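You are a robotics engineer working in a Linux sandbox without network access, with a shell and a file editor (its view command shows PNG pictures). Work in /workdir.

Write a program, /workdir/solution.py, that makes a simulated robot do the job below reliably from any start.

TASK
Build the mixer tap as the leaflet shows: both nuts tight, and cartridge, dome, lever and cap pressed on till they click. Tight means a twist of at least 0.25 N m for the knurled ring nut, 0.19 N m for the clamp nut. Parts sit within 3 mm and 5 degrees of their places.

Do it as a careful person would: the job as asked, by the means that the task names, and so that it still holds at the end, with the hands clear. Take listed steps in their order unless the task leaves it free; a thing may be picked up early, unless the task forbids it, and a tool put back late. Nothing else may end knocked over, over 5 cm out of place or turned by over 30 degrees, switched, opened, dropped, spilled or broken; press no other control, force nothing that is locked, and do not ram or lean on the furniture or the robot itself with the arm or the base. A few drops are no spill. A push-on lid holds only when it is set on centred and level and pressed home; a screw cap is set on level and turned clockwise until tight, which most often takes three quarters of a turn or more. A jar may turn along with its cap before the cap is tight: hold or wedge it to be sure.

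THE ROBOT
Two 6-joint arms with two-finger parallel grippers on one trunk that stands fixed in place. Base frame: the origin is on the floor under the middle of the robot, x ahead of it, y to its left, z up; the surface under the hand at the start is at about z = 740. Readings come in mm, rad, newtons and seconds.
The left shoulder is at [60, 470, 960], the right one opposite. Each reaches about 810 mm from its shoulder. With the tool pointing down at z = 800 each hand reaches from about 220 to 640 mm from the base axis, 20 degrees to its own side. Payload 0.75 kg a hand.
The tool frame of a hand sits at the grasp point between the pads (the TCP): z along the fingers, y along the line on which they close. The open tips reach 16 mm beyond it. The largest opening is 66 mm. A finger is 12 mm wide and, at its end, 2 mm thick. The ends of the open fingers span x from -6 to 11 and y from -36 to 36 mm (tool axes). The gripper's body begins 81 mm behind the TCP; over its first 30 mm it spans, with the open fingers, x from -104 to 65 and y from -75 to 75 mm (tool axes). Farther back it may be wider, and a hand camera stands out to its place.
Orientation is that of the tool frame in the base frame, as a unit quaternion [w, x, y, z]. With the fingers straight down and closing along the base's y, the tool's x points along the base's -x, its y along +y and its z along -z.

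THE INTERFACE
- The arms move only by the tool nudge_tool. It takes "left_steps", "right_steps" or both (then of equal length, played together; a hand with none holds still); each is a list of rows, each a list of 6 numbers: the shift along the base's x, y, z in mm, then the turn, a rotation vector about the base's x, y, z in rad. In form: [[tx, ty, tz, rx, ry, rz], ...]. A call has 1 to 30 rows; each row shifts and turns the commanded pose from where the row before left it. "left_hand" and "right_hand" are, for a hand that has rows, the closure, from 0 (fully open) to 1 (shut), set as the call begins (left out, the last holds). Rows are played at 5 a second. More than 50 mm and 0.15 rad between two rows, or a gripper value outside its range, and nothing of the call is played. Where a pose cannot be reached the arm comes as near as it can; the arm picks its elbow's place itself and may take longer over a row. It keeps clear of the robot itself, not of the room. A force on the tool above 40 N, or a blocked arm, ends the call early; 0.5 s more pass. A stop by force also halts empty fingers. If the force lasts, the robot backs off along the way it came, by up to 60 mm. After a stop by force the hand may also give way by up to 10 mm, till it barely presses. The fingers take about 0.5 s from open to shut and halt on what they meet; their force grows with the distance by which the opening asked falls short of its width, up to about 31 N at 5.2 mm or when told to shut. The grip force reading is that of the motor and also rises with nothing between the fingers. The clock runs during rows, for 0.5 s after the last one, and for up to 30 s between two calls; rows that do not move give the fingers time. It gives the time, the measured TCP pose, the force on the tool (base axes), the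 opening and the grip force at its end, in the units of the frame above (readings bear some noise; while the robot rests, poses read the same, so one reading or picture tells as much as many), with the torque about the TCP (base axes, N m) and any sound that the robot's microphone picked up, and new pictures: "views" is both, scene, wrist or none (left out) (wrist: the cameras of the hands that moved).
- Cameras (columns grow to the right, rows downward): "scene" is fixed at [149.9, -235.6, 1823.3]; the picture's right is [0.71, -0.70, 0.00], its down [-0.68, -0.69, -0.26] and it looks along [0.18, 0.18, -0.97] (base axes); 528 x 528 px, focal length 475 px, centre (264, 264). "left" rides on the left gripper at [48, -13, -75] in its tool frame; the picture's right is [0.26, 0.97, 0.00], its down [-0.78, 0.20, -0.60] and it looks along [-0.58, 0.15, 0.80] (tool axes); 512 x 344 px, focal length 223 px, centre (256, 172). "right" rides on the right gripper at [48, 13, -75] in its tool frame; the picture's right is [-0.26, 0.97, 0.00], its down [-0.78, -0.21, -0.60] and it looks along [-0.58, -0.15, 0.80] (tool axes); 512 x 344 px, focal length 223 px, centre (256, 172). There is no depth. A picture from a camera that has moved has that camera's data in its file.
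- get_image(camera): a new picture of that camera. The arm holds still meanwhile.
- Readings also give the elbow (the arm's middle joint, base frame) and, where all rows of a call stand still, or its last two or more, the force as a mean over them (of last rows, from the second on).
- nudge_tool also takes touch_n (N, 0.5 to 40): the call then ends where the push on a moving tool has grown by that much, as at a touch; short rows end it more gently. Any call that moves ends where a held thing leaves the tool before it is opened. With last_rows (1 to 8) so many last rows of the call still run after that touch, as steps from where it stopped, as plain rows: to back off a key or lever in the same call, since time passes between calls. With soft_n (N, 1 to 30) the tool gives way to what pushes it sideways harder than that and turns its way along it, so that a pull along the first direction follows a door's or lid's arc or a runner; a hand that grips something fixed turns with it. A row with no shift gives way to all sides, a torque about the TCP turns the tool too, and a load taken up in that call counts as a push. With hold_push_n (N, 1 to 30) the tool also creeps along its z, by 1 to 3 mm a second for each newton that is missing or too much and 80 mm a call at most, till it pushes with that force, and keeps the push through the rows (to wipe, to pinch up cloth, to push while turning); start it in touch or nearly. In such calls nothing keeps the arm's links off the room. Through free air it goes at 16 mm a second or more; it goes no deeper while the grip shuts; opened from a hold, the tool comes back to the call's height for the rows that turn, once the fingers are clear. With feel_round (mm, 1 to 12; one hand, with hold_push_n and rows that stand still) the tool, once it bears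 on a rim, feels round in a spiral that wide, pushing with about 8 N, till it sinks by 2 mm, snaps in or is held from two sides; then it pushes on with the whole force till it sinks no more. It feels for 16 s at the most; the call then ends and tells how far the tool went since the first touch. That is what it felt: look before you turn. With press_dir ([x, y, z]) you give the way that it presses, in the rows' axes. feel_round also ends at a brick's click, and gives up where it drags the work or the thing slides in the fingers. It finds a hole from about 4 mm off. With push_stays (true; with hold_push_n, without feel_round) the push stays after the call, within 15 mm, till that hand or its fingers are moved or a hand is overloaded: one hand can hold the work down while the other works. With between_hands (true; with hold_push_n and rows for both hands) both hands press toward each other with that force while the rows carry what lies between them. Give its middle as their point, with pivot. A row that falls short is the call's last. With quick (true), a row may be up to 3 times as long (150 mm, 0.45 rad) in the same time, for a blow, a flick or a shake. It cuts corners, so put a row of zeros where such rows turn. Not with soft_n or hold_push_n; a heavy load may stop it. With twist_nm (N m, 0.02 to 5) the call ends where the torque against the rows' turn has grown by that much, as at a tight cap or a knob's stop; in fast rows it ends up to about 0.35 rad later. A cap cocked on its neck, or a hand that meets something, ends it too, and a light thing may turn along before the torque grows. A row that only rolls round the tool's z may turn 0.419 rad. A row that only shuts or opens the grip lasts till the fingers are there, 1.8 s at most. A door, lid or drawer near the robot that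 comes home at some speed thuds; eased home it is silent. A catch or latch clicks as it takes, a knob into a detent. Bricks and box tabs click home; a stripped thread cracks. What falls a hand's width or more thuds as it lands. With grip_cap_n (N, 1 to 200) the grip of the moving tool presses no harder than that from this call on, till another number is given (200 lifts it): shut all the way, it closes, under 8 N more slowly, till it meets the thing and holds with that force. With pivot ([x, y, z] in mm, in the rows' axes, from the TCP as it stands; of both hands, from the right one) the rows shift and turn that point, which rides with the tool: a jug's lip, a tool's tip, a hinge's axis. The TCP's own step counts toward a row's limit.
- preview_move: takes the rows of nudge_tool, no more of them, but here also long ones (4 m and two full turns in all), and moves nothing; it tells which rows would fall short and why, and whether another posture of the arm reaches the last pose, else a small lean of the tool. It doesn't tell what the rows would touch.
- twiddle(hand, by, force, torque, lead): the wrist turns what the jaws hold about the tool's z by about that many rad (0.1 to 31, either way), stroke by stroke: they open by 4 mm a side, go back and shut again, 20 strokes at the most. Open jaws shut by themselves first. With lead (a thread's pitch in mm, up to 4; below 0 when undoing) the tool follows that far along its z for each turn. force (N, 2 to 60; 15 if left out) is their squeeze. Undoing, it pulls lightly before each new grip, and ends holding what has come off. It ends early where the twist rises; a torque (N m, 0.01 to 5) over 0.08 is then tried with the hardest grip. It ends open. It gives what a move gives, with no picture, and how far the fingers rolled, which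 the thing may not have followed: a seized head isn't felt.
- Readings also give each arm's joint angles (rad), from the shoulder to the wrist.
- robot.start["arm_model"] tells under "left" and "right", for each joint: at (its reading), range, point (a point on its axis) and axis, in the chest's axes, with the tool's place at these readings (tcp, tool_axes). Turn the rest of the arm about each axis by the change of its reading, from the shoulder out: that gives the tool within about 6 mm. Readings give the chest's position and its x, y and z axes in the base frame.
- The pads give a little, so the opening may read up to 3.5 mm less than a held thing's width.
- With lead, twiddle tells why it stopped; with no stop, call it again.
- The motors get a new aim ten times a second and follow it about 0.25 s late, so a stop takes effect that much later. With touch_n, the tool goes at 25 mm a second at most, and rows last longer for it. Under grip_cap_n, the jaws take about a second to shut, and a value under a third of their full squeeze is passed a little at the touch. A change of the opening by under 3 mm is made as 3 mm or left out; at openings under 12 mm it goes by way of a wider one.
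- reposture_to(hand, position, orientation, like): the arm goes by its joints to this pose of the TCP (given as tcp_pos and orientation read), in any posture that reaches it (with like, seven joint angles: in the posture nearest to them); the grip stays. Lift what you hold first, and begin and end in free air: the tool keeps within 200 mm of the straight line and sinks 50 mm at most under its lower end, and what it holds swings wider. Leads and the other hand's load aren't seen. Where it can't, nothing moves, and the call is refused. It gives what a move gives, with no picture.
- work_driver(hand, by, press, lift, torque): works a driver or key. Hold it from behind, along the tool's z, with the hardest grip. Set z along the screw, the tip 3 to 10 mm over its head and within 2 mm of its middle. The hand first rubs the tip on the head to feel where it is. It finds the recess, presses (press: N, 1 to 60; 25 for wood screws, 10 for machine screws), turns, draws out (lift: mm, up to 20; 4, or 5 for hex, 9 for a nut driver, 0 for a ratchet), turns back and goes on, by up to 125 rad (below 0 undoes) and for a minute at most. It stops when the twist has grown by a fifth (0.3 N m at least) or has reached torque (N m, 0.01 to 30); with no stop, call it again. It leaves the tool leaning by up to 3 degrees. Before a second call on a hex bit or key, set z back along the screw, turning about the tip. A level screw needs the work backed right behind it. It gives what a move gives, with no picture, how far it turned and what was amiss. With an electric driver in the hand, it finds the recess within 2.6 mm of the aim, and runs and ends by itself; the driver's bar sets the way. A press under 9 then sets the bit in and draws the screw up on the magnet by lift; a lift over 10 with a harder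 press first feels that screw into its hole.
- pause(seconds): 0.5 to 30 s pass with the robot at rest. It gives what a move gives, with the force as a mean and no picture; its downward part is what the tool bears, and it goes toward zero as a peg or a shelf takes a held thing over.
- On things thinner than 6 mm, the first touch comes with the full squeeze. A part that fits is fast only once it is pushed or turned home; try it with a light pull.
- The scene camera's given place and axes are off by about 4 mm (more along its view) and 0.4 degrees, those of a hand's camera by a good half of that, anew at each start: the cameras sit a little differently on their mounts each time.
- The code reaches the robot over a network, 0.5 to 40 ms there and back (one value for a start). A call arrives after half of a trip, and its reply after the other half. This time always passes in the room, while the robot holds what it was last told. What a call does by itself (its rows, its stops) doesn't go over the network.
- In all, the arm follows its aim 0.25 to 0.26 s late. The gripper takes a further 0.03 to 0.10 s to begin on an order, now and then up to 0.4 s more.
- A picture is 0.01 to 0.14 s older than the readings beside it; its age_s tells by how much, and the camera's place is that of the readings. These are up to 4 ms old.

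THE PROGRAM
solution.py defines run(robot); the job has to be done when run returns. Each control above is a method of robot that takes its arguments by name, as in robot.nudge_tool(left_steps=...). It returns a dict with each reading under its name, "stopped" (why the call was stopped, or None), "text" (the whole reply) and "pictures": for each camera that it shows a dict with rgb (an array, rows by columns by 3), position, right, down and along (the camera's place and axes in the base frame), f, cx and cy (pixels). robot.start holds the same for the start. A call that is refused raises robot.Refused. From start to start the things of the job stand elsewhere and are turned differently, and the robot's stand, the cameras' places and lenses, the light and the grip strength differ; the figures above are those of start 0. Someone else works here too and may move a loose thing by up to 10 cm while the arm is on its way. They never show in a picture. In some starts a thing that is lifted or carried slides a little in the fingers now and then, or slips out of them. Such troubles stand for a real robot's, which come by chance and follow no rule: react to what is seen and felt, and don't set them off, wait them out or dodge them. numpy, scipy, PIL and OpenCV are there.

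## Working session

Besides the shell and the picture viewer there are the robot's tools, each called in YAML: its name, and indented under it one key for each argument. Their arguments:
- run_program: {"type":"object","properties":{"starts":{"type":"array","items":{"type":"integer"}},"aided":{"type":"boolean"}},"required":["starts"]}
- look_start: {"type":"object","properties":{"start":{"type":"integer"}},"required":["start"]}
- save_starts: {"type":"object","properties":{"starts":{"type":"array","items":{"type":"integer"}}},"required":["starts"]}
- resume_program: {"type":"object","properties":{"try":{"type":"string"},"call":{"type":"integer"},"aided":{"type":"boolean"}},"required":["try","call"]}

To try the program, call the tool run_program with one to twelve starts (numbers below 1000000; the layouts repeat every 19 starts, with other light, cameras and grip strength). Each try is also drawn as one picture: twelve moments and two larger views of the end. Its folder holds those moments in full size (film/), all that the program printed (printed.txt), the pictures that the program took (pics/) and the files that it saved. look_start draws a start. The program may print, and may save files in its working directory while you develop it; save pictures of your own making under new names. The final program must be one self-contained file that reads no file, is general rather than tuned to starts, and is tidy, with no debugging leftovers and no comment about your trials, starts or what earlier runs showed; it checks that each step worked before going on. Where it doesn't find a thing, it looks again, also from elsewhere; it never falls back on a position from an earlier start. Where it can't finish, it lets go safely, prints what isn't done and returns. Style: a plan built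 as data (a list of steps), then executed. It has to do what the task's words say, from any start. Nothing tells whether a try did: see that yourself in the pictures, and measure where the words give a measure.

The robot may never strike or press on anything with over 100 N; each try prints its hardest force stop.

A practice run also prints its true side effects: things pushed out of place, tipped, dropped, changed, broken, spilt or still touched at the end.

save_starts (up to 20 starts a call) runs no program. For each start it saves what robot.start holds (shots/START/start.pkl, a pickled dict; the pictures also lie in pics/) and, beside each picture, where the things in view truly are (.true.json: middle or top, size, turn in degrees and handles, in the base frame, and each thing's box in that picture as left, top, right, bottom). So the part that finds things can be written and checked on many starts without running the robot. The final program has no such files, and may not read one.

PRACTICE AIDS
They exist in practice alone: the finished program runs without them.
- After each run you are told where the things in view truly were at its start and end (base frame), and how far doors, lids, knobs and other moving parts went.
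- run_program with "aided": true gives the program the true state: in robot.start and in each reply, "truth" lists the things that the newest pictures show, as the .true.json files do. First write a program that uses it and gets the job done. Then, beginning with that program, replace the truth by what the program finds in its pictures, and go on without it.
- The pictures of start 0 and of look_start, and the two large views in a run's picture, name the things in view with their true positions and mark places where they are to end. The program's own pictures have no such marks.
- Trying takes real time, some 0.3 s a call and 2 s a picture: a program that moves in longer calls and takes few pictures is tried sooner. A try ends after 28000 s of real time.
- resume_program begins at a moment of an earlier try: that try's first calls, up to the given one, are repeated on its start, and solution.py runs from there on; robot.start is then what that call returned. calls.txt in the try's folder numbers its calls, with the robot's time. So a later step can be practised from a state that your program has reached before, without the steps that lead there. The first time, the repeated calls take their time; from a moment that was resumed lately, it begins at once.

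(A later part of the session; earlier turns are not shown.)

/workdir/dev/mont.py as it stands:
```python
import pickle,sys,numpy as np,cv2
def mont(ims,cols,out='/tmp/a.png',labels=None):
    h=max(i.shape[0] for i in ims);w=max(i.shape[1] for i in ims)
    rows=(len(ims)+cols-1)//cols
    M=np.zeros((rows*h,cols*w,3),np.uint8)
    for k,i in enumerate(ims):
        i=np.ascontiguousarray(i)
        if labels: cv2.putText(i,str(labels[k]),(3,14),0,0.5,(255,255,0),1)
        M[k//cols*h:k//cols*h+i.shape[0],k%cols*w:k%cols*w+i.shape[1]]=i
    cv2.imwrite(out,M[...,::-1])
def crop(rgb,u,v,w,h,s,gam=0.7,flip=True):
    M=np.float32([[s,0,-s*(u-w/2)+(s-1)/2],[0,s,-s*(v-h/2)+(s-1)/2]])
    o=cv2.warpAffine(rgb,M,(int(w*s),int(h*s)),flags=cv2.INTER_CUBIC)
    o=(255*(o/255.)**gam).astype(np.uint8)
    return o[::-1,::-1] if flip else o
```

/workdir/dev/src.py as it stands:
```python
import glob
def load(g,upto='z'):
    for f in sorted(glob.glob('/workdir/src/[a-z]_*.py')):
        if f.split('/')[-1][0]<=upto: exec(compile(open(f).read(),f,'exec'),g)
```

run_program:
  starts: [200,201,202,203,204,205,206,207,208,209]

```text
start 200: the program ran to its end; ended at 1348 s after 638 calls; force stops 0; side effects: none; picture: runs/050_start200/film.png
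truly, at the start (base frame, mm): base seal middle [416.0, 26.0, 765.0], turned -90.0 degrees; base ring middle [577.0, 38.0, 760.0], turned 89.0 degrees; slide ring middle [416.0, 111.0, 766.0], turned -90.0 degrees; swivel spout middle [528.0, -300.0, 787.0], turned 0.0 degrees; slide ring middle [516.0, 111.0, 766.0], turned -90.0 degrees; limiter ring middle [382.0, -70.0, 760.0], turned -131.0 degrees; knurled ring nut middle [432.0, 247.0, 760.0], turned -146.0 degrees; tap cartridge middle [380.0, -161.0, 774.0], turned -54.0 degrees; clamp nut middle [555.0, 187.0, 766.0], turned 47.0 degrees; dome cover middle [461.0, -289.0, 772.0], turned -90.0 degrees; mixer lever middle [398.0, -333.0, 769.0], turned 0.0 degrees; lever cap middle [458.0, -407.0, 761.0], turned -111.0 degrees; tap body middle [491.0, -99.0, 820.0], turned -90.0 degrees; tap parts board middle [466.0, -99.0, 760.0], turned -90.0 degrees
truly, at the end (base frame, mm): base seal middle [492.0, -99.0, 772.0], turned -175.0 degrees; base ring middle [492.0, -99.0, 781.0], turned -17.0 degrees; swivel spout middle [406.0, -98.0, 825.0], turned -91.0 degrees; slide ring middle [492.0, -99.0, 790.0], turned 178.0 degrees; limiter ring middle [492.0, -99.0, 897.0], turned -131.0 degrees; knurled ring nut middle [492.0, -99.0, 863.0], turned 113.0 degrees; clamp nut middle [492.0, -99.0, 883.0], turned -26.0 degrees; dome cover middle [492.0, -99.0, 886.0], turned -91.0 degrees; mixer lever middle [448.0, -98.0, 921.0], turned -91.0 degrees; lever cap middle [492.0, -99.0, 935.0], turned -35.0 degrees; brown mailer left inner wall middle [408.0, -583.0, 741.0], turned to 0.0 degrees (shut 90.0, open 0.0); brown mailer left front ear middle [319.0, -661.0, 741.0], turned to -0.0 degrees (shut 90.0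, open 0.0); brown mailer left wall top middle [408.0, -617.0, 741.0], turned to 0.0 degrees (shut 90.0, open 0.0); fudge box middle [496.0, -512.0, 749.0], turned -3.0 degrees; brown mailer left outer wall middle [408.0, -652.0, 741.0], turned to -0.0 degrees (shut 90.0, open 0.0); brown mailer left back ear middle [498.0, -661.0, 741.0], turned to 0.0 degrees (shut 90.0, open 0.0)
truly, parts that move: brown mailer left inner wall turns from 90 (shut) to 0 (open) degrees: 0 at the start, 0 to 0 on the way, 0 at the end; brown mailer left front ear turns from 90 (shut) to 0 (open) degrees: -0 at the start, -0 to -0 on the way, -0 at the end; brown mailer left wall top turns from 90 (shut) to 0 (open) degrees: 0 at the start, 0 to 0 on the way, 0 at the end; brown mailer left outer wall turns from 90 (shut) to 0 (open) degrees: -0 at the start, -0 to -0 on the way, -0 at the end; brown mailer left back ear turns from 90 (shut) to 0 (open) degrees: 0 at the start, 0 to 0 on the way, 0 at the end
the tap is built

start 201: the program ran to its end; ended at 1463 s after 707 calls; force stops 0; side effects: none; picture: runs/050_start201/film.png
truly, at the start (base frame, mm): base seal middle [416.0, 76.0, 765.0], turned -90.0 degrees; base ring middle [516.0, 76.0, 762.0], turned -90.0 degrees; slide ring middle [416.0, 161.0, 766.0], turned -90.0 degrees; swivel spout middle [562.0, -319.0, 772.0], turned 5.0 degrees; slide ring middle [516.0, 161.0, 766.0], turned -90.0 degrees; limiter ring middle [384.0, -64.0, 760.0], turned -65.0 degrees; knurled ring nut middle [416.0, 296.0, 760.0], turned 142.0 degrees; tap cartridge middle [461.0, -164.0, 790.0], turned -90.0 degrees; clamp nut middle [542.0, 237.0, 766.0], turned -45.0 degrees; dome cover middle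 [461.0, -239.0, 772.0], turned -90.0 degrees; mixer lever middle [337.0, -175.0, 760.0], turned -143.0 degrees; lever cap middle [371.0, -354.0, 761.0], turned -134.0 degrees; tap body middle [491.0, -49.0, 820.0], turned -90.0 degrees; tap parts board middle [466.0, -49.0, 760.0], turned -90.0 degrees
truly, at the end (base frame, mm): base seal middle [494.0, -46.0, 772.0], turned -122.0 degrees; base ring middle [495.0, -46.0, 781.0], turned -150.0 degrees; slide ring middle [495.0, -47.0, 790.0], turned -64.0 degrees; swivel spout middle [409.0, -46.0, 825.0], turned -91.0 degrees; limiter ring middle [495.0, -46.0, 897.0], turned 159.0 degrees; knurled ring nut middle [495.0, -46.0, 863.0], turned -170.0 degrees; tap cartridge middle [495.0, -46.0, 888.0], turned 165.0 degrees; clamp nut middle [495.0, -46.0, 883.0], turned 177.0 degrees; dome cover middle [495.0, -46.0, 886.0], turned 150.0 degrees; mixer lever middle [328.0, -177.0, 753.0], turned -169.0 degrees; lever cap middle [375.0, -351.0, 761.0], turned -134.0 degrees; brown mailer left front ear middle [319.0, -611.0, 741.0], turned to -0.0 degrees (shut 90.0, open 0.0); brown mailer left inner wall middle [408.0, -533.0, 741.0], turned to 0.0 degrees (shut 90.0, open 0.0); brown mailer left wall top middle [408.0, -567.0, 741.0], turned to 0.0 degrees (shut 90.0, open 0.0); brown mailer left outer wall middle [408.0, -602.0, 741.0], turned to -0.0 degrees (shut 90.0, open 0.0); fudge box middle [496.0, -462.0, 749.0], turned -3.0 degrees
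truly, parts that move: brown mailer left front ear turns from 90 (shut) to 0 (open) degrees: -0 at the start, -0 to -0 on the way, -0 at the end; brown mailer left inner wall turns from 90 (shut) to 0 (open) degrees: 0 at the start, 0 to 0 on the way, 0 at the end; brown mailer left wall top turns from 90 (shut) to 0 (open) degrees: 0 at the start, 0 to 0 on the way, 0 at the end; brown mailer left outer wall turns from 90 (shut) to 0 (open) degrees: -0 at the start, -0 to -0 on the way, -0 at the end; brown mailer left lid wing turns from 90 (shut) to 0 (open) degrees: 0 at the start, 0 to 0 on the way, 0 at the end; brown mailer left back ear turns from 90 (shut) to 0 (open) degrees: 0 at the start, 0 to 0 on the way, 0 at the end
set the lever on: there is no way to take hold of the lever
set the lever on: there is no way to take hold of the lever
set the lever on: there is no way to take hold of the lever
set the lever on: there is no way to take hold of the lever
set the lever on: there is no way to take hold of the lever
set the lever on: there is no way to take hold of the lever
not done: set the lever on; click the lever home; set the cap on; click the cap home; take the hands away

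start 202: the program ran to its end; ended at 1241 s after 566 calls; force stops 0; side effects: none; picture: runs/050_start202/film.png
truly, at the start (base frame, mm): base seal middle [366.0, 26.0, 765.0], turned -90.0 degrees; base ring middle [466.0, 26.0, 762.0], turned -90.0 degrees; slide ring middle [366.0, 111.0, 766.0], turned -90.0 degrees; swivel spout middle [478.0, -300.0, 787.0], turned 0.0 degrees; slide ring middle [466.0, 111.0, 766.0], turned -90.0 degrees; limiter ring middle [322.0, -157.0, 760.0], turned 12.0 degrees; knurled ring nut middle [381.0, 223.0, 762.0], turned 35.0 degrees; tap cartridge middle [324.0, -91.0, 773.0], turned 84.0 degrees; clamp nut middle [499.0, 184.0, 766.0], turned 157.0 degrees; dome cover middle [411.0, -289.0, 772.0], turned -90.0 degrees; mixer lever middle [348.0, -333.0, 769.0], turned 0.0 degrees; lever cap middle [411.0, -369.0, 761.0], turned -90.0 degrees; tap body middle [441.0, -99.0, 820.0], turned -90.0 degrees; tap parts board middle [416.0, -99.0, 760.0], turned -90.0 degrees; leaflet middle [670.0, -122.0, 873.0], turned -84.0 degrees; fudge box middle [446.0, -512.0, 749.0], turned -3.0 degrees
truly, at the end (base frame, mm): base ring middle [441.0, -103.0, 781.0], turned -169.0 degrees; slide ring middle [441.0, -103.0, 790.0], turned 163.0 degrees; swivel spout middle [355.0, -102.0, 825.0], turned -91.0 degrees; knurled ring nut middle [441.0, -103.0, 863.0], turned -35.0 degrees; clamp nut middle [441.0, -103.0, 883.0], turned -6.0 degrees; dome cover middle [441.0, -103.0, 886.0], turned -60.0 degrees; mixer lever middle [396.0, -102.0, 921.0], turned -92.0 degrees; lever cap middle [440.0, -103.0, 935.0], turned -45.0 degrees; brown mailer left inner wall middle [359.0, -583.0, 741.0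], turned to 0.0 degrees (shut 90.0, open 0.0); fudge box middle [446.0, -512.0, 749.0], turned -3.0 degrees; brown mailer left wall top middle [359.0, -617.0, 741.0], turned to 0.0 degrees (shut 90.0, open 0.0); brown mailer left front ear middle [270.0, -661.0, 741.0], turned to -0.0 degrees (shut 90.0, open 0.0); brown mailer left outer wall middle [359.0, -652.0, 741.0], turned to -0.0 degrees (shut 90.0, open 0.0); brown mailer left back ear middle [448.0, -661.0, 741.0], turned to 0.0 degrees (shut 90.0, open 0.0); brown mailer front wall middle [269.0, -777.0, 741.0], turned to 0.0 degrees (shut 90.0, open 0.0)
truly, parts that move: brown mailer left inner wall turns from 90 (shut) to 0 (open) degrees: 0 at the start, 0 to 0 on the way, 0 at the end; brown mailer left wall top turns from 90 (shut) to 0 (open) degrees: 0 at the start, 0 to 0 on the way, 0 at the end; brown mailer left front ear turns from 90 (shut) to 0 (open) degrees: -0 at the start, -0 to -0 on the way, -0 at the end; brown mailer left outer wall turns from 90 (shut) to 0 (open) degrees: -0 at the start, -0 to -0 on the way, -0 at the end; brown mailer left back ear turns from 90 (shut) to 0 (open) degrees: 0 at the start, 0 to 0 on the way, 0 at the end; brown mailer front wall turns from 90 (shut) to 0 (open) degrees: 0 at the start, 0 to 0 on the way, 0 at the end
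the tap is built

start 203: the program ran to its end; ended at 1419 s after 697 calls; force stops 0; side effects: none; picture: runs/050_start203/film.png
truly, at the start (base frame, mm): base seal middle [416.0, 76.0, 765.0], turned -90.0 degrees; base ring middle [516.0, 76.0, 762.0], turned -90.0 degrees; slide ring middle [416.0, 161.0, 766.0], turned -90.0 degrees; swivel spout middle [528.0, -250.0, 787.0], turned 0.0 degrees; slide ring middle [516.0, 161.0, 766.0], turned -90.0 degrees; limiter ring middle [461.0, -383.0, 760.0], turned 136.0 degrees; knurled ring nut middle [392.0, 271.0, 762.0], turned 60.0 degrees; tap cartridge middle [363.0, 8.0, 773.0], turned -87.0 degrees; clamp nut middle [497.0, 269.0, 766.0], turned 29.0 degrees; dome cover middle [461.0, -239.0, 772.0], turned -90.0 degrees; mixer lever middle [350.0, -351.0, 769.0], turned -134.0 degrees; lever cap middle [374.0, -77.0, 761.0], turned 76.0 degrees; tap body middle [491.0, -49.0, 820.0], turned -90.0 degrees; tap parts board middle [466.0, -49.0, 760.0], turned -90.0 degrees
truly, at the end (base frame, mm): base seal middle [493.0, -48.0, 772.0], turned -135.0 degrees; base ring middle [494.0, -46.0, 781.0], turned 180.0 degrees; swivel spout middle [408.0, -46.0, 825.0], turned -91.0 degrees; slide ring middle [493.0, -47.0, 790.0], turned 162.0 degrees; knurled ring nut middle [494.0, -47.0, 863.0], turned 34.0 degrees; clamp nut middle [494.0, -47.0, 883.0], turned -97.0 degrees; dome cover middle [494.0, -47.0, 886.0], turned 60.0 degrees; mixer lever middle [450.0, -47.0, 921.0], turned -90.0 degrees; lever cap middle [494.0, -47.0, 935.0], turned -104.0 degrees; brown mailer left inner wall middle [408.0, -533.0, 741.0], turned to 0.0 degrees (shut 90.0, open 0.0);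 brown mailer left front ear middle [319.0, -611.0, 741.0], turned to -0.0 degrees (shut 90.0, open 0.0); brown mailer left wall top middle [408.0, -567.0, 741.0], turned to 0.0 degrees (shut 90.0, open 0.0); brown mailer left outer wall middle [408.0, -602.0, 741.0], turned to -0.0 degrees (shut 90.0, open 0.0); fudge box middle [496.0, -462.0, 749.0], turned -3.0 degrees; brown mailer front wall middle [318.0, -727.0, 741.0], turned to 0.0 degrees (shut 90.0, open 0.0); brown mailer left back ear middle [498.0, -611.0, 741.0], turned to 0.0 degrees (shut 90.0, open 0.0)
truly, parts that move: brown mailer left front ear turns from 90 (shut) to 0 (open) degrees: -0 at the start, -0 to -0 on the way, -0 at the end; brown mailer left inner wall turns from 90 (shut) to 0 (open) degrees: 0 at the start, 0 to 0 on the way, 0 at the end; brown mailer left wall top turns from 90 (shut) to 0 (open) degrees: 0 at the start, 0 to 0 on the way, 0 at the end; brown mailer left outer wall turns from 90 (shut) to 0 (open) degrees: -0 at the start, -0 to -0 on the way, -0 at the end; brown mailer left lid wing turns from 90 (shut) to 0 (open) degrees: 0 at the start, 0 to 0 on the way, 0 at the end; brown mailer left back ear turns from 90 (shut) to 0 (open) degrees: 0 at the start, 0 to 0 on the way, 0 at the end; brown mailer front wall turns from 90 (shut) to 0 (open) degrees: 0 at the start, 0 to 0 on the way, 0 at the end
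the tap is built

start 204: the program ran to its end; ended at 1469 s after 716 calls; force stops 0; side effects: none; picture: runs/050_start204/film.png
truly, at the start (base frame, mm): base seal middle [416.0, 26.0, 765.0], turned -90.0 degrees; base ring middle [565.0, 36.0, 762.0], turned -175.0 degrees; slide ring middle [416.0, 111.0, 766.0], turned -90.0 degrees; swivel spout middle [528.0, -300.0, 787.0], turned 0.0 degrees; slide ring middle [516.0, 111.0, 766.0], turned -90.0 degrees; limiter ring middle [382.0, -53.0, 760.0], turned 156.0 degrees; knurled ring nut middle [363.0, 247.0, 755.0], turned 49.0 degrees; tap cartridge middle [276.0, -177.0, 758.0], turned 16.0 degrees; clamp nut middle [527.0, 253.0, 761.0], turned -150.0 degrees; dome cover middle [461.0, -289.0, 772.0], turned -90.0 degrees; mixer lever middle [356.0, -356.0, 763.0], turned 18.0 degrees; lever cap middle [527.0, -479.0, 745.0], turned 177.0 degrees; tap body middle [491.0, -99.0, 820.0], turned -90.0 degrees; tap parts board middle [466.0, -99.0, 760.0], turned -90.0 degrees
truly, at the end (base frame, mm): base ring middle [492.0, -99.0, 781.0], turned 94.0 degrees; swivel spout middle [406.0, -98.0, 825.0], turned -91.0 degrees; clamp nut middle [492.0, -99.0, 883.0], turned -150.0 degrees; dome cover middle [492.0, -99.0, 886.0], turned -120.0 degrees; mixer lever middle [448.0, -98.0, 921.0], turned -91.0 degrees; lever cap middle [491.0, -98.0, 935.0], turned -24.0 degrees; cup divider middle [493.0, 534.0, 806.0], turned -90.0 degrees; brown mailer left inner wall middle [408.0, -583.0, 741.0], turned to 0.0 degrees (shut 90.0, open 0.0); brown mailer left front ear middle [319.0, -661.0, 741.0], turned to -0.0 degrees (shut 90.0, open 0.0); brown mailer left wall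 top middle [408.0, -617.0, 741.0], turned to 0.0 degrees (shut 90.0, open 0.0); fudge box middle [496.0, -512.0, 749.0], turned -3.0 degrees; brown mailer left outer wall middle [408.0, -652.0, 741.0], turned to -0.0 degrees (shut 90.0, open 0.0); brown mailer left back ear middle [498.0, -661.0, 741.0], turned to 0.0 degrees (shut 90.0, open 0.0)
truly, parts that move: brown mailer left inner wall turns from 90 (shut) to 0 (open) degrees: 0 at the start, 0 to 0 on the way, 0 at the end; brown mailer left front ear turns from 90 (shut) to 0 (open) degrees: -0 at the start, -0 to -0 on the way, -0 at the end; brown mailer left wall top turns from 90 (shut) to 0 (open) degrees: 0 at the start, 0 to 0 on the way, 0 at the end; brown mailer left outer wall turns from 90 (shut) to 0 (open) degrees: -0 at the start, -0 to -0 on the way, -0 at the end; brown mailer left back ear turns from 90 (shut) to 0 (open) degrees: 0 at the start, 0 to 0 on the way, 0 at the end
the tap is built

start 205: the program ran to its end; ended at 1441 s after 661 calls; force stops 0; side effects: none; picture: runs/050_start205/film.png
truly, at the start (base frame, mm): base seal middle [416.0, 126.0, 765.0], turned -90.0 degrees; base ring middle [542.0, 351.0, 758.0], turned -10.0 degrees; slide ring middle [416.0, 211.0, 766.0], turned -90.0 degrees; swivel spout middle [528.0, -200.0, 787.0], turned 0.0 degrees; slide ring middle [516.0, 211.0, 766.0], turned -90.0 degrees; limiter ring middle [362.0, -40.0, 760.0], turned -78.0 degrees; knurled ring nut middle [366.0, 289.0, 762.0], turned -92.0 degrees; tap cartridge middle [459.0, -134.0, 773.0], turned 44.0 degrees; clamp nut middle [441.0, 308.0, 766.0], turned 179.0 degrees; dome cover middle [370.0, -116.0, 772.0], turned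 59.0 degrees; mixer lever middle [346.0, -269.0, 769.0], turned -59.0 degrees; lever cap middle [441.0, -250.0, 761.0], turned -95.0 degrees; tap body middle [491.0, 1.0, 820.0], turned -90.0 degrees; tap parts board middle [466.0, 1.0, 760.0], turned -90.0 degrees
truly, at the end (base frame, mm): base ring middle [493.0, 1.0, 781.0], turned 123.0 degrees; swivel spout middle [406.0, 3.0, 825.0], turned -92.0 degrees; limiter ring middle [492.0, 2.0, 897.0], turned -108.0 degrees; knurled ring nut middle [492.0, 2.0, 863.0], turned 76.0 degrees; tap cartridge middle [492.0, 2.0, 888.0], turned 155.0 degrees; clamp nut middle [492.0, 2.0, 883.0], turned -108.0 degrees; dome cover middle [492.0, 2.0, 886.0], turned -111.0 degrees; mixer lever middle [448.0, 2.0, 921.0], turned -91.0 degrees; lever cap middle [492.0, 2.0, 935.0], turned 10.0 degrees; brown mailer left front ear middle [319.0, -561.0, 741.0], turned to -0.0 degrees (shut 90.0, open 0.0); brown mailer left inner wall middle [408.0, -483.0, 741.0], turned to 0.0 degrees (shut 90.0, open 0.0); brown mailer left wall top middle [408.0, -517.0, 741.0], turned to 0.0 degrees (shut 90.0, open 0.0); brown mailer left outer wall middle [408.0, -552.0, 741.0], turned to -0.0 degrees (shut 90.0, open 0.0); brown mailer front wall middle [318.0, -677.0, 741.0], turned to 0.0 degrees (shut 90.0, open 0.0); fudge box middle [496.0, -412.0, 749.0], turned -3.0 degrees; brown mailer left back ear middle [498.0, -561.0, 741.0], turned to 0.0 degrees (shut 90.0, open 0.0)
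truly, parts that move: brown mailer left front ear turns from 90 (shut) to 0 (open) degrees: -0 at the start, -0 to -0 on the way, -0 at the end; brown mailer left inner wall turns from 90 (shut) to 0 (open) degrees: 0 at the start, 0 to 0 on the way, 0 at the end; brown mailer left wall top turns from 90 (shut) to 0 (open) degrees: 0 at the start, 0 to 0 on the way, 0 at the end; brown mailer left outer wall turns from 90 (shut) to 0 (open) degrees: -0 at the start, -0 to -0 on the way, -0 at the end; brown mailer left lid wing turns from 90 (shut) to 0 (open) degrees: 0 at the start, 0 to 0 on the way, 0 at the end; brown mailer left back ear turns from 90 (shut) to 0 (open) degrees: 0 at the start, 0 to 0 on the way, 0 at the end; brown mailer front wall turns from 90 (shut) to 0 (open) degrees: 0 at the start, 0 to 0 on the way, 0 at the end
the tap is built

start 206: the program ran to its end; ended at 1505 s after 756 calls; force stops 0; side effects: none; picture: runs/050_start206/film.png
truly, at the start (base frame, mm): base seal middle [416.0, 76.0, 765.0], turned -90.0 degrees; base ring middle [516.0, 76.0, 762.0], turned -90.0 degrees; slide ring middle [416.0, 161.0, 766.0], turned -90.0 degrees; swivel spout middle [528.0, -250.0, 787.0], turned 0.0 degrees; slide ring middle [516.0, 161.0, 766.0], turned -90.0 degrees; limiter ring middle [372.0, -71.0, 760.0], turned 135.0 degrees; knurled ring nut middle [357.0, 249.0, 760.0], turned -132.0 degrees; tap cartridge middle [455.0, -368.0, 773.0], turned 167.0 degrees; clamp nut middle [492.0, 237.0, 766.0], turned 85.0 degrees; dome cover middle [461.0, -239.0, 772.0], turned -90.0 degrees; mixer lever middle [398.0, -283.0, 769.0], turned 0.0 degrees; lever cap middle [387.0, -186.0, 761.0],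 turned -86.0 degrees; tap body middle [491.0, -49.0, 820.0], turned -90.0 degrees; tap parts board middle [466.0, -49.0, 760.0], turned -90.0 degrees
truly, at the end (base frame, mm): base seal middle [494.0, -50.0, 772.0], turned -119.0 degrees; base ring middle [493.0, -50.0, 781.0], turned 165.0 degrees; slide ring middle [493.0, -50.0, 790.0], turned 163.0 degrees; swivel spout middle [408.0, -48.0, 825.0], turned -92.0 degrees; limiter ring middle [494.0, -50.0, 897.0], turned -90.0 degrees; knurled ring nut middle [493.0, -50.0, 863.0], turned 147.0 degrees; clamp nut middle [493.0, -50.0, 883.0], turned -35.0 degrees; dome cover middle [493.0, -50.0, 886.0], turned -166.0 degrees; mixer lever middle [449.0, -49.0, 921.0], turned -91.0 degrees; lever cap middle [493.0, -50.0, 935.0], turned 124.0 degrees; brown mailer left front ear middle [319.0, -611.0, 741.0], turned to -0.0 degrees (shut 90.0, open 0.0); brown mailer left inner wall middle [408.0, -533.0, 741.0], turned to 0.0 degrees (shut 90.0, open 0.0); cup divider middle [493.0, 584.0, 806.0], turned -90.0 degrees; brown mailer left wall top middle [408.0, -567.0, 741.0], turned to 0.0 degrees (shut 90.0, open 0.0); brown mailer left outer wall middle [408.0, -602.0, 741.0], turned to -0.0 degrees (shut 90.0, open 0.0); fudge box middle [496.0, -462.0, 749.0], turned -3.0 degrees
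truly, parts that move: brown mailer left front ear turns from 90 (shut) to 0 (open) degrees: -0 at the start, -0 to -0 on the way, -0 at the end; brown mailer left inner wall turns from 90 (shut) to 0 (open) degrees: 0 at the start, 0 to 0 on the way, 0 at the end; brown mailer left wall top turns from 90 (shut) to 0 (open) degrees: 0 at the start, 0 to 0 on the way, 0 at the end; brown mailer left outer wall turns from 90 (shut) to 0 (open) degrees: -0 at the start, -0 to -0 on the way, -0 at the end; brown mailer left back ear turns from 90 (shut) to 0 (open) degrees: 0 at the start, 0 to 0 on the way, 0 at the end
click the cap home: the cap does not click
the tap is built

start 207: the program ran to its end; ended at 1180 s after 568 calls; force stops 0; side effects: none; picture: runs/050_start207/film.png
truly, at the start (base frame, mm): base seal middle [416.0, -24.0, 765.0], turned -90.0 degrees; base ring middle [516.0, -24.0, 762.0], turned -90.0 degrees; slide ring middle [416.0, 61.0, 766.0], turned -90.0 degrees; swivel spout middle [528.0, -350.0, 787.0], turned 0.0 degrees; slide ring middle [516.0, 61.0, 766.0], turned -90.0 degrees; limiter ring middle [394.0, -131.0, 760.0], turned 86.0 degrees; knurled ring nut middle [350.0, 183.0, 755.0], turned 131.0 degrees; tap cartridge middle [387.0, -301.0, 773.0], turned 73.0 degrees; clamp nut middle [522.0, 179.0, 766.0], turned 77.0 degrees; dome cover middle [461.0, -339.0, 772.0], turned -90.0 degrees; mixer lever middle [371.0, -404.0, 769.0], turned 12.0 degrees; lever cap middle [471.0, -433.0, 761.0], turned 72.0 degrees; tap body middle [491.0, -149.0, 820.0], turned -90.0 degrees; tap parts board middle [466.0, -149.0, 760.0], turned -90.0 degrees; fudge box middle [496.0, -562.0, 749.0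], turned -3.0 degrees; brown mailer left inner wall middle [408.0, -633.0, 741.0], turned to 0.0 degrees (shut 90.0, open 0.0)
truly, at the end (base frame, mm): base seal middle [492.0, -149.0, 772.0], turned -89.0 degrees; base ring middle [492.0, -149.0, 781.0], turned -113.0 degrees; slide ring middle [491.0, -149.0, 790.0], turned -122.0 degrees; swivel spout middle [406.0, -149.0, 825.0], turned -90.0 degrees; limiter ring middle [491.0, -149.0, 897.0], turned -50.0 degrees; clamp nut middle [491.0, -149.0, 883.0], turned 48.0 degrees; dome cover middle [491.0, -149.0, 886.0], turned -114.0 degrees; mixer lever middle [447.0, -150.0, 921.0], turned -88.0 degrees; brown mailer left inner wall middle [408.0, -633.0, 741.0], turned to 0.0 degrees (shut 90.0, open 0.0); fudge box middle [496.0, -562.0, 749.0], turned -3.0 degrees; brown mailer left wall top middle [408.0, -667.0, 741.0], turned to 0.0 degrees (shut 90.0, open 0.0); brown mailer left front ear middle [319.0, -711.0, 741.0], turned to -0.0 degrees (shut 90.0, open 0.0); brown mailer left outer wall middle [408.0, -702.0, 741.0], turned to -0.0 degrees (shut 90.0, open 0.0)
truly, parts that move: brown mailer left inner wall turns from 90 (shut) to 0 (open) degrees: 0 at the start, 0 to 0 on the way, 0 at the end; brown mailer left wall top turns from 90 (shut) to 0 (open) degrees: 0 at the start, 0 to 0 on the way, 0 at the end; brown mailer left front ear turns from 90 (shut) to 0 (open) degrees: -0 at the start, -0 to -0 on the way, -0 at the end; brown mailer left outer wall turns from 90 (shut) to 0 (open) degrees: -0 at the start, -0 to -0 on the way, -0 at the end
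fit the base ring: the right arm was stopped: stopped in row 6 (right hand): the held thing left the tool; the commanded pose is now the measured one
the tap is built

start 208: the program ran to its end; ended at 1424 s after 689 calls; force stops 0; side effects: none; picture: runs/050_start208/film.png
truly, at the start (base frame, mm): base seal middle [416.0, 76.0, 765.0], turned -90.0 degrees; base ring middle [516.0, 76.0, 762.0], turned -90.0 degrees; slide ring middle [416.0, 161.0, 766.0], turned -90.0 degrees; swivel spout middle [528.0, -250.0, 787.0], turned 0.0 degrees; slide ring middle [516.0, 161.0, 766.0], turned -90.0 degrees; limiter ring middle [356.0, -94.0, 755.0], turned 10.0 degrees; knurled ring nut middle [389.0, 280.0, 762.0], turned -18.0 degrees; tap cartridge middle [461.0, -164.0, 790.0], turned -90.0 degrees; clamp nut middle [522.0, 288.0, 766.0], turned -73.0 degrees; dome cover middle [461.0, -239.0, 772.0], turned -90.0 degrees; mixer lever middle [354.0, -260.0, 769.0], turned -158.0 degrees; lever cap middle [395.0, -382.0, 761.0], turned -87.0 degrees; tap body middle [491.0, -49.0, 820.0], turned -90.0 degrees; tap parts board middle [466.0, -49.0, 760.0], turned -90.0 degrees
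truly, at the end (base frame, mm): base seal middle [492.0, -49.0, 772.0], turned -117.0 degrees; base ring middle [491.0, -49.0, 781.0], turned -26.0 degrees; slide ring middle [491.0, -50.0, 790.0], turned -147.0 degrees; swivel spout middle [406.0, -49.0, 825.0], turned -90.0 degrees; limiter ring middle [491.0, -48.0, 897.0], turned 157.0 degrees; knurled ring nut middle [491.0, -49.0, 863.0], turned -87.0 degrees; clamp nut middle [491.0, -49.0, 883.0], turned 147.0 degrees; dome cover middle [491.0, -49.0, 886.0], turned 5.0 degrees; mixer lever middle [447.0, -49.0, 921.0], turned -89.0 degrees; lever cap middle [491.0, -49.0, 935.0], turned 63.0 degrees; brown mailer left front ear middle [319.0, -611.0, 741.0], turned to -0.0 degrees (shut 90.0, open 0.0); brown mailer left inner wall middle [408.0, -533.0, 741.0], turned to 0.0 degrees (shut 90.0, open 0.0); brown mailer left wall top middle [408.0, -567.0, 741.0], turned to 0.0 degrees (shut 90.0, open 0.0); cup divider middle [493.0, 584.0, 806.0], turned -90.0 degrees; brown mailer left outer wall middle [408.0, -602.0, 741.0], turned to -0.0 degrees (shut 90.0, open 0.0); fudge box middle [496.0, -462.0, 749.0], turned -3.0 degrees
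truly, parts that move: brown mailer left front ear turns from 90 (shut) to 0 (open) degrees: -0 at the start, -0 to -0 on the way, -0 at the end; brown mailer left inner wall turns from 90 (shut) to 0 (open) degrees: 0 at the start, 0 to 0 on the way, 0 at the end; brown mailer left wall top turns from 90 (shut) to 0 (open) degrees: 0 at the start, 0 to 0 on the way, 0 at the end; brown mailer left outer wall turns from 90 (shut) to 0 (open) degrees: -0 at the start, -0 to -0 on the way, -0 at the end; brown mailer left back ear turns from 90 (shut) to 0 (open) degrees: 0 at the start, 0 to 0 on the way, 0 at the end; brown mailer left lid wing turns from 90 (shut) to 0 (open) degrees: 0 at the start, 0 to 0 on the way, 0 at the end
fit the base ring: the right arm was stopped: stopped in row 5 (right hand): the held thing left the tool; the commanded pose is now the measured one
the tap is built

start 209: the program ran to its end; ended at 1418 s after 686 calls; force stops 0; side effects: none; picture: runs/050_start209/film.png
truly, at the start (base frame, mm): base seal middle [366.0, 76.0, 765.0], turned -90.0 degrees; base ring middle [325.0, -28.0, 762.0], turned 146.0 degrees; slide ring middle [366.0, 161.0, 766.0], turned -90.0 degrees; swivel spout middle [580.0, -307.0, 761.0], turned 88.0 degrees; slide ring middle [466.0, 161.0, 766.0], turned -90.0 degrees; limiter ring middle [386.0, -169.0, 760.0], turned -84.0 degrees; knurled ring nut middle [313.0, 279.0, 757.0], turned 123.0 degrees; tap cartridge middle [408.0, -366.0, 773.0], turned 178.0 degrees; clamp nut middle [438.0, 303.0, 761.0], turned 111.0 degrees; dome cover middle [300.0, -117.0, 768.0], turned 166.0 degrees; mixer lever middle [348.0, -283.0, 769.0], turned 0.0 degrees; lever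 cap middle [301.0, -187.0, 753.0], turned -45.0 degrees; tap body middle [441.0, -49.0, 820.0], turned -90.0 degrees; tap parts board middle [416.0, -49.0, 760.0], turned -90.0 degrees
truly, at the end (base frame, mm): base seal middle [441.0, -48.0, 772.0], turned -137.0 degrees; base ring middle [441.0, -49.0, 781.0], turned 160.0 degrees; swivel spout middle [356.0, -49.0, 825.0], turned -90.0 degrees; knurled ring nut middle [442.0, -48.0, 863.0], turned 9.0 degrees; clamp nut middle [442.0, -48.0, 883.0], turned -109.0 degrees; dome cover middle [442.0, -48.0, 886.0], turned -172.0 degrees; mixer lever middle [398.0, -48.0, 921.0], turned -91.0 degrees; lever cap middle [441.0, -48.0, 935.0], turned 22.0 degrees; brown mailer left inner wall middle [358.0, -533.0, 741.0], turned to 0.0 degrees (shut 90.0, open 0.0); brown mailer left front ear middle [269.0, -611.0, 741.0], turned to -0.0 degrees (shut 90.0, open 0.0); brown mailer left wall top middle [358.0, -567.0, 741.0], turned to 0.0 degrees (shut 90.0, open 0.0); brown mailer left outer wall middle [358.0, -602.0, 741.0], turned to -0.0 degrees (shut 90.0, open 0.0); fudge box middle [446.0, -462.0, 749.0], turned -3.0 degrees; brown mailer left back ear middle [448.0, -611.0, 741.0], turned to 0.0 degrees (shut 90.0, open 0.0); brown mailer front wall middle [268.0, -727.0, 741.0], turned to 0.0 degrees (shut 90.0, open 0.0); brown mailer middle [359.0, -727.0, 741.0], turned -90.0 degrees
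truly, parts that move: brown mailer left inner wall turns from 90 (shut) to 0 (open) degrees: 0 at the start, 0 to 0 on the way, 0 at the end; brown mailer left wall top turns from 90 (shut) to 0 (open) degrees: 0 at the start, 0 to 0 on the way, 0 at the end; brown mailer left front ear turns from 90 (shut) to 0 (open) degrees: -0 at the start, -0 to -0 on the way, -0 at the end; brown mailer left outer wall turns from 90 (shut) to 0 (open) degrees: -0 at the start, -0 to -0 on the way, -0 at the end; brown mailer left back ear turns from 90 (shut) to 0 (open) degrees: 0 at the start, 0 to 0 on the way, 0 at the end; brown mailer front wall turns from 90 (shut) to 0 (open) degrees: 0 at the start, 0 to 0 on the way, 0 at the end
the tap is built
```

View /workdir/runs/050_start207/film.png

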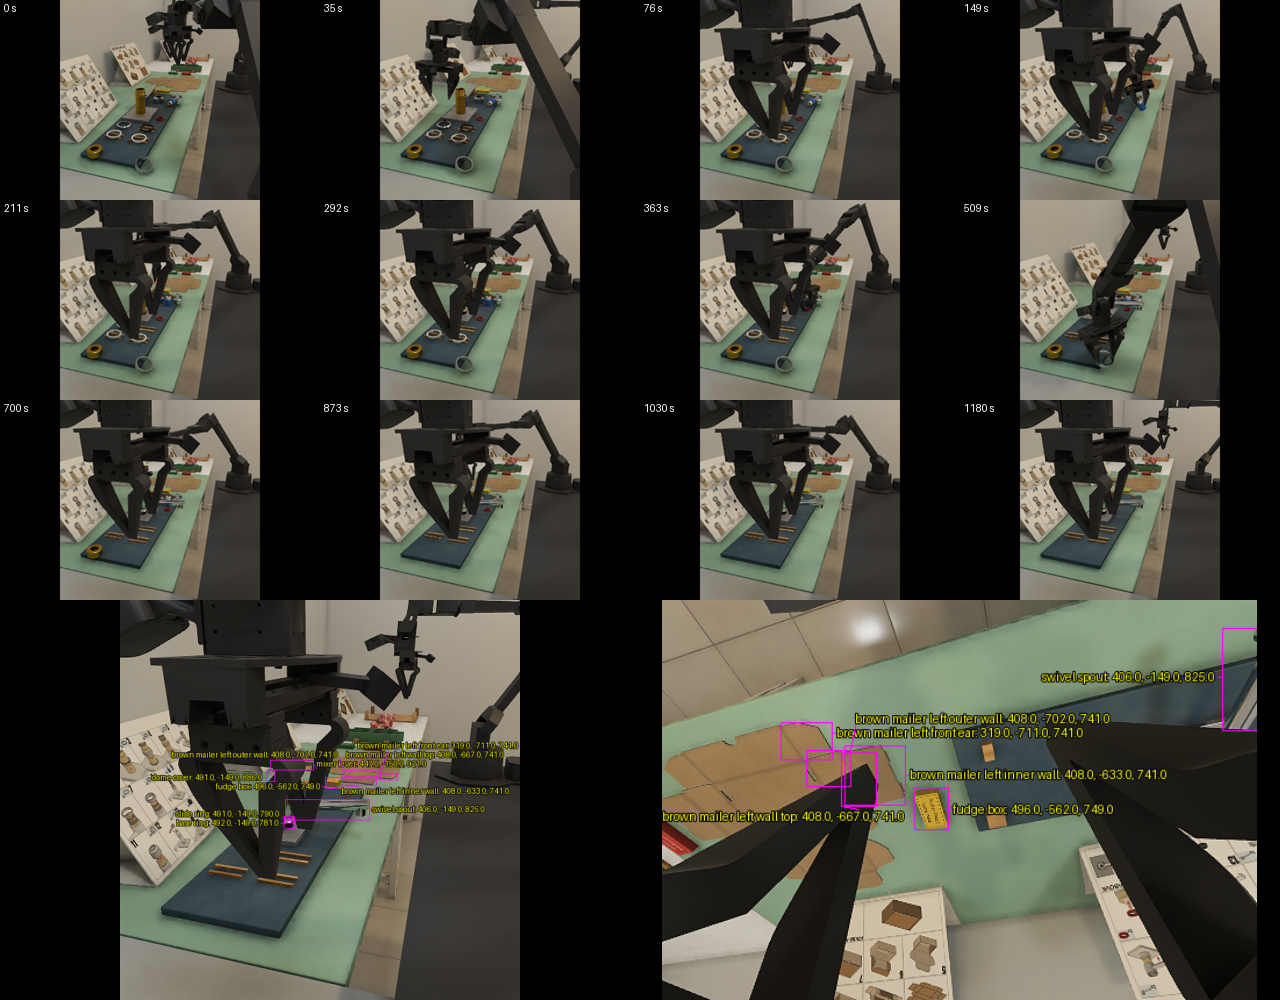

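View /workdir/runs/050_start201/film.png

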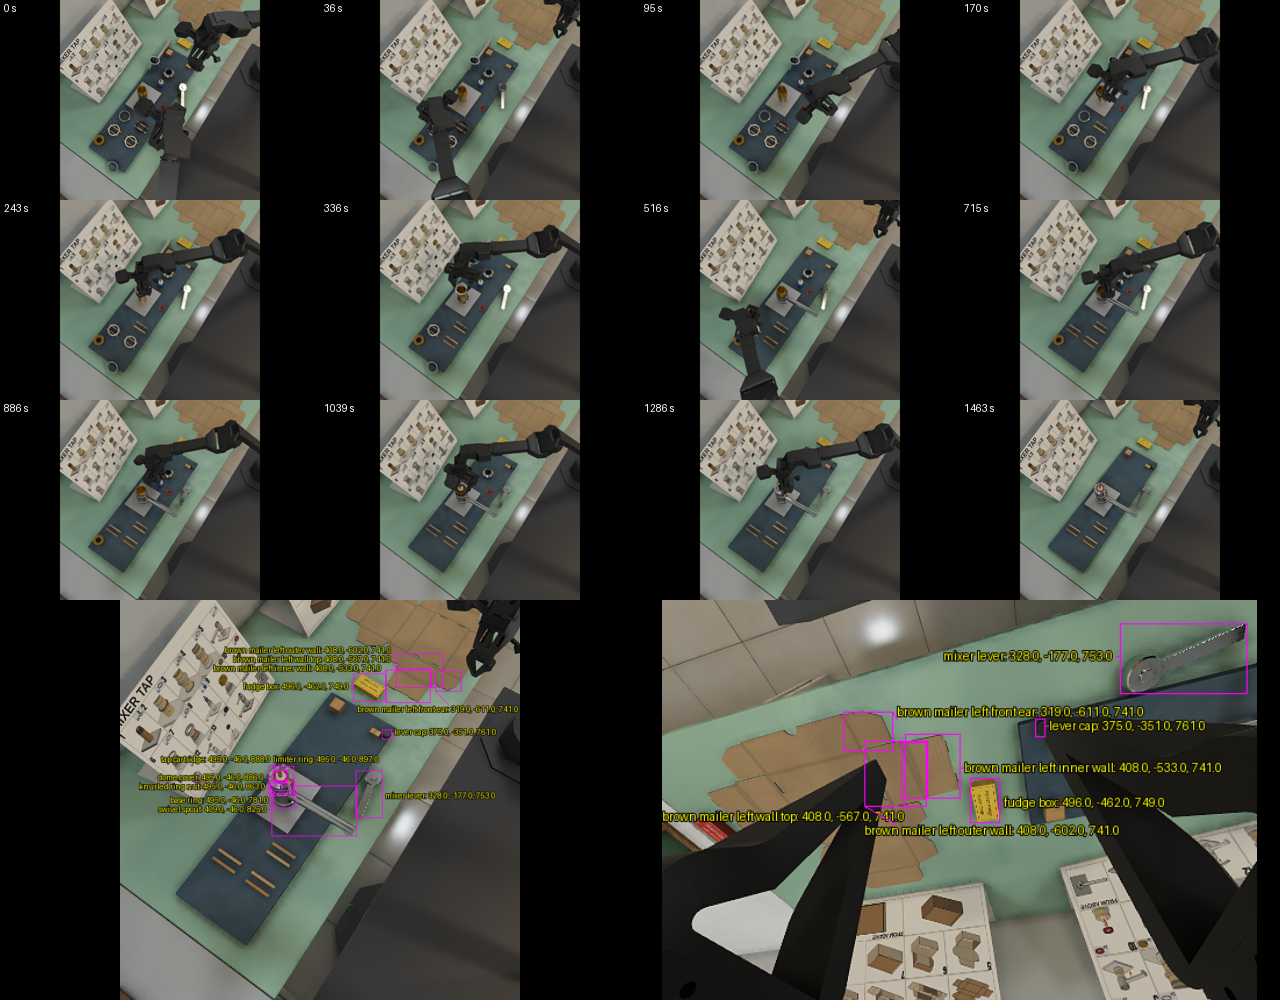

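```bash
cd /workdir; ls runs/050_start201 runs/050_start201/film; ls runs/050_start201/pics | wc -l; ls runs/050_start201/pics | tail -60 | tr '\n' ' '; cat dev/stub.py dev/h.py dev/n.py dev/callno.py
```

```text
runs/050_start201:
calls.txt
film
film.png
pics
printed.txt
solution.py

runs/050_start201/film:
00_0s.png
01_36s.png
02_95s.png
03_170s.png
04_243s.png
05_336s.png
06_516s.png
07_715s.png
08_886s.png
09_1039s.png
10_1286s.png
11_1463s.png
258
638_right.json 638_right.png 650_right.json 650_right.png 659_right.json 659_right.png 680_right.json 680_right.png 682_right.json 682_right.png 696_right.json 696_right.png 698_right.json 698_right.png 700_right.json 700_right.png 702_right.json 702_right.png 704_right.json 704_right.png 709_right.json 709_right.png 711_right.json 711_right.png 713_right.json 713_right.png 715_right.json 715_right.png 721_right.json 721_right.png 723_right.json 723_right.png 725_right.json 725_right.png 727_right.json 727_right.png 732_right.json 732_right.png 734_right.json 734_right.png 736_right.json 736_right.png 738_right.json 738_right.png 743_right.json 743_right.png 745_right.json 745_right.png 747_right.json 747_right.png 749_right.json 749_right.png 755_right.json 755_right.png 757_right.json 757_right.png 759_right.json 759_right.png 761_right.json 761_right.png import sys; sys.path.insert(0,'/workdir/dev')
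import h
def run(robot): h.fresh(robot)
"""dev harness: loads src, logs NOTEs to log.txt, pickles the fitter at each step"""
import resource,sys,pickle,os,time,traceback,glob; sys.path.insert(0,'/workdir/dev')
import src; src.load(globals(),'z'); OPTIONS=[]
from mont import *
np.set_printoptions(precision=1,suppress=True,linewidth=200)
NM={'tap body':'body','swivel spout':'spout','knurled ring nut':'ring nut','tap cartridge':'cartridge','dome cover':'dome','mixer lever':'lever','lever cap':'cap'}
class S: clock=0; n=0; truth=[]; calls=0; f=None; fitter=None
class Proxy:
    def __init__(s,r): s.r=r; s.start=r.start; s.Refused=r.Refused
    def __getattr__(s,k):
        f=getattr(s.r,k)
        def g(**a):
            r=f(**a); S.calls+=1; S.clock=r.get('clock',S.clock)
            if r.get('pictures') and 'truth' in r: S.truth=[dict(t,name=NM.get(t['name'],t['name'])) for t in r['truth'] if 'size' in t]
            ex=[l for l in r['text'].split('\n') if l.startswith('heard')]
            if ex or r.get('stopped'): NOTE('   !!',*ex,str(r.get('stopped'))[:110])
            return r
        return g
def drawpic(p,things,s=2,box=None):
    im=np.ascontiguousarray(cv2.resize((255*(p.rgb/255.)**.7).astype(np.uint8),None,fx=s,fy=s,interpolation=cv2.INTER_CUBIC))
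    for t in things:
        for u in p.expect(t,things)[1]: cv2.circle(im,tuple(np.round((u+.5)*s-.5).astype(int)),0,(0,255,0),-1)
    if box is not None:
        u=np.round(p.project(np.array(box[0],float))*s).astype(int); w,h=box[1]*s//2,box[2]*s//2
        im=np.pad(im,((h,h),(w,w),(0,0))); u=np.clip(u,0,[512*s,344*s]); im=im[u[1]:u[1]+2*h,u[0]:u[0]+2*w]
    return im[::-1,::-1]
def where(f,a):
    q=f.body.pose.inv@a.pose@a.load.pose; return np.r_[q.p,np.degrees(np.cross(Z,q.z))[:2]]
def fmt(v):
    if isinstance(v,(float,np.floating)): return '%.2f'%v
    if isinstance(v,np.ndarray): return '['+' '.join('%.1f'%x for x in v.ravel())+']'
    if isinstance(v,(list,tuple)): return '('+' '.join(map(fmt,v))+')'
    return str(v)
def bbc(t):
    P=t.pose(t.shape.surface(4)); return (P.min(0)+P.max(0))/2
def tru(t):
    c=[u for u in S.truth if u['name']==t.name]
    if not c: return ''
    u=min(c,key=lambda u:norm(u['centre']-t.centre)); return 'T%s t%d y%d'%(fmt(np.array(u['centre'])),u['tilt'],u['yaw'])
def meta(p): return dict({k:v for k,v in p.__dict__.items() if k not in('rgb','image','free')},gains=p.image.mean((0,1),dtype=float)/p.rgb.mean((0,1)))
def gains_of(tone): return BOARD_COLOUR/(np.exp(tone[2]+np.array([tone[0],0,tone[1]]))-4)
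def dump(f,name):
    r=f.robot; f.robot=None
    for a in f.arms: a.robot=None; a.reply={k:v for k,v in a.reply.items() if k!='pictures'}
    pickle.dump(f,open(name,'wb')); f.robot=r
    for a in f.arms: a.robot=r
def NOTE(*args,pic=None,mark=None,survey=None):
    if S.f is None: S.f=open('log.txt','a'); os.makedirs('notes',exist_ok=True)
    tail=''
    if pic:
        S.n+=1; p,th=pic; tail='#%d %s'%(S.n,tru(th[0]))
        cv2.imwrite('notes/%03d.jpg'%S.n,np.ascontiguousarray(drawpic(p,th,2)[...,::-1]),[cv2.IMWRITE_JPEG_QUALITY,92])
        pickle.dump((p.rgb,meta(p),np.packbits(p.free),[(t.name,t.pose) for t in th],S.truth),open('notes/%03d.pkl'%S.n,'wb'))
    if mark:
        f,k=mark; dump(f,'m%d.pkl'%k); tail='(%d) cpu %d calls %d'%(k,time.process_time(),S.calls)
        if getattr(S,'stop',None)==k: S.f.write('%.1f STOP (%d)\n'%(S.clock,k)); S.f.flush(); raise Stop
    if survey:
        f,pics,haze=survey; S.n+=1
        im=np.clip(np.stack([haze.shares[PALE,3]+haze.shares[SCARLET,3]+haze.shares[YELLOW,4],haze.shares[PALE,3]+haze.shares[YELLOW,4]+haze.shares[BLACK,4],haze.shares[PALE,3]+haze.shares[AZURE,5]],-1)*200+(1-f.table[...,None])*[0,0,55]+(f.fixed.heights[...,None]>f.bare.heights[...,None]+5)*[0,50,0],0,255).astype(np.uint8)
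        for t in f.loose: im.reshape(-1,3)[haze.ground.cells(t.pose(t.shape.wires[::3,:3]))]=(255,0,255)
        cv2.imwrite('notes/%03d.jpg'%S.n,cv2.resize(im[::-1,::-1,::-1],None,fx=2,fy=2))
        pickle.dump([(p.rgb,meta(p),np.packbits(p.free)) for p in pics],open('notes/%03d.pkl'%S.n,'wb'))
        sh={id(o[2]):o[0] for o in OPTIONS}
        tail='#%d '%S.n+'; '.join('%s %s t%d %.2f'%(t.name,fmt(t.centre),angle(t.pose.z,Z),sh.get(id(t),0)) for t in f.loose if args[0]=='found' or t.name==args[1]); OPTIONS.clear()
    S.f.write('%.1f '%S.clock+' '.join(map(fmt,args))+' '+tail+'\n'); S.f.flush()
class Stop(Exception): pass
def loadpic(rgb,d,free):
    p=Picture.__new__(Picture); p.__dict__.update(d); p.rgb=rgb; p.balance(d['gains'] if 'gains' in d else gains_of(d['board_tone'])); p.free=np.unpackbits(free)[:rgb.size//3].reshape(rgb.shape[:2]); return p
def guarded(fn):
    try: fn()
    except Stop: print('stopped as asked')
    except Exception: tb=traceback.format_exc(); print(tb[-700:]); NOTE('CRASH',tb)
    print('clock %d cpu %d calls %d rss %d'%(S.clock,time.process_time(),S.calls,resource.getrusage(0).ru_maxrss/1024))
def fresh(robot,stop=None):
    S.stop=stop; guarded(lambda:run(Proxy(robot)))
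def revive(robot,run_,k):
    f=pickle.load(open('/workdir/runs/%s/m%d.pkl'%(run_,k),'rb')); f.robot=r=Proxy(robot)
    f.fittings=[s for s in PLAN[k:] if s.entry]; f.fitted=[s for s in PLAN[:k] if s.entry]; f.body.shape=assembled(f.fitted); f.finished=assembled(f.fitted+f.fittings)
    for t in f.loose: t.shape=SHAPES[t.name]
    for a in f.arms:
        a.robot=r; a.note(robot.start)
        if not hasattr(a,'gains'): a.gains=gains_of(a.tone)
    return upgrade(f)
def resume(robot,run_,k,stop=None):
    S.stop=stop; guarded(lambda:carry_out(revive(robot,run_,k),PLAN[k:]))
def upgrade(f):
    if f.board is not None and f.fixed.heights.shape[0]!=Relief.SIZE[0]:
        n=Relief.SIZE[0]-f.fixed.heights.shape[0]; f.bare=bare_ground(f.board.pose); f.table=np.pad(f.table,((n,0),(0,0)))
        f.fixed=Relief(f.board.pose,np.float32(np.maximum(np.pad(f.fixed.heights,((n,0),(0,0)),'edge'),TRUNK_Z*(f.bare.places[...,0]<TRUNK_X))))
    return f
_send=Arm.send
def traced(arm,commands,closure=None,**o):
    r=_send(arm,commands,closure,**o)
    fr=sys._getframe(1); names=[]
    while fr and len(names)<3: names.append(fr.f_code.co_name); fr=fr.f_back
    loc=sys._getframe(1).f_locals; goal=loc['path'][-1] if 'path' in loc and len(loc['path']) else None
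    miss='' if goal is None else 'miss %s dq %s'%(fmt(arm.pose.p-arm.calibration.true(arm.linkage.chain(goal)[2]).p),fmt(np.degrees(arm.q-goal)))
    odd=[l for l in arm.reply['text'].split('\n') if not l.startswith(('left','right','chest','clock','force','mean','picture'))]
    with open('trace.txt','a') as t: t.write('%.1f %s %s n%d %s sp%d %s lead %s off %s F%s w%.0f %s\n'%(S.clock,arm.hand[0],'<'.join(names),len(commands),fmt(arm.pose.p),arm.spare(arm.pose),miss,fmt(np.degrees(commands[-1]-arm.q)),fmt(arm.play.state[:3]),fmt(arm.force),arm.opening,' | '.join(odd)[:200]))
    return r
Arm.send=traced
"""n.py run n n n [crop]: montage of note pictures -> /tmp/a.png"""
import sys,glob,pickle,cv2,numpy as np; sys.path.insert(0,'/workdir/dev')
from mont import mont
ims,lab=[],[]; run=None; sc=.5; crop=None
for a in sys.argv[1:]:
    if a.startswith('s='): sc=float(a[2:]); continue
    if a.startswith('c='): crop=list(map(int,a[2:].split(','))); continue
    if '_' in a: run=glob.glob('/workdir/runs/'+a.replace('_','_start'))[0]; continue
    im=cv2.imread('%s/notes/%03d.jpg'%(run,int(a)))[...,::-1]
    if crop: im=im[crop[1]:crop[3],crop[0]:crop[2]]
    ims.append(cv2.resize(im,None,fx=sc,fy=sc,interpolation=cv2.INTER_AREA)); lab.append(run.split('start')[1]+'#'+a)
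mont(ims,min(len(ims),max(1,1540//max(i.shape[1] for i in ims))),labels=lab)
import sys,re
run,k=sys.argv[1:3]
c=[float(l.split()[0]) for l in open(f'/workdir/runs/{run}/log.txt') if re.search(r'(STEP|STOP).*\(%s\)'%k,l)][0]
print([l.strip() for l in open(f'/workdir/runs/{run}/calls.txt') if abs(float(l.split()[1])-c)<.06])
```

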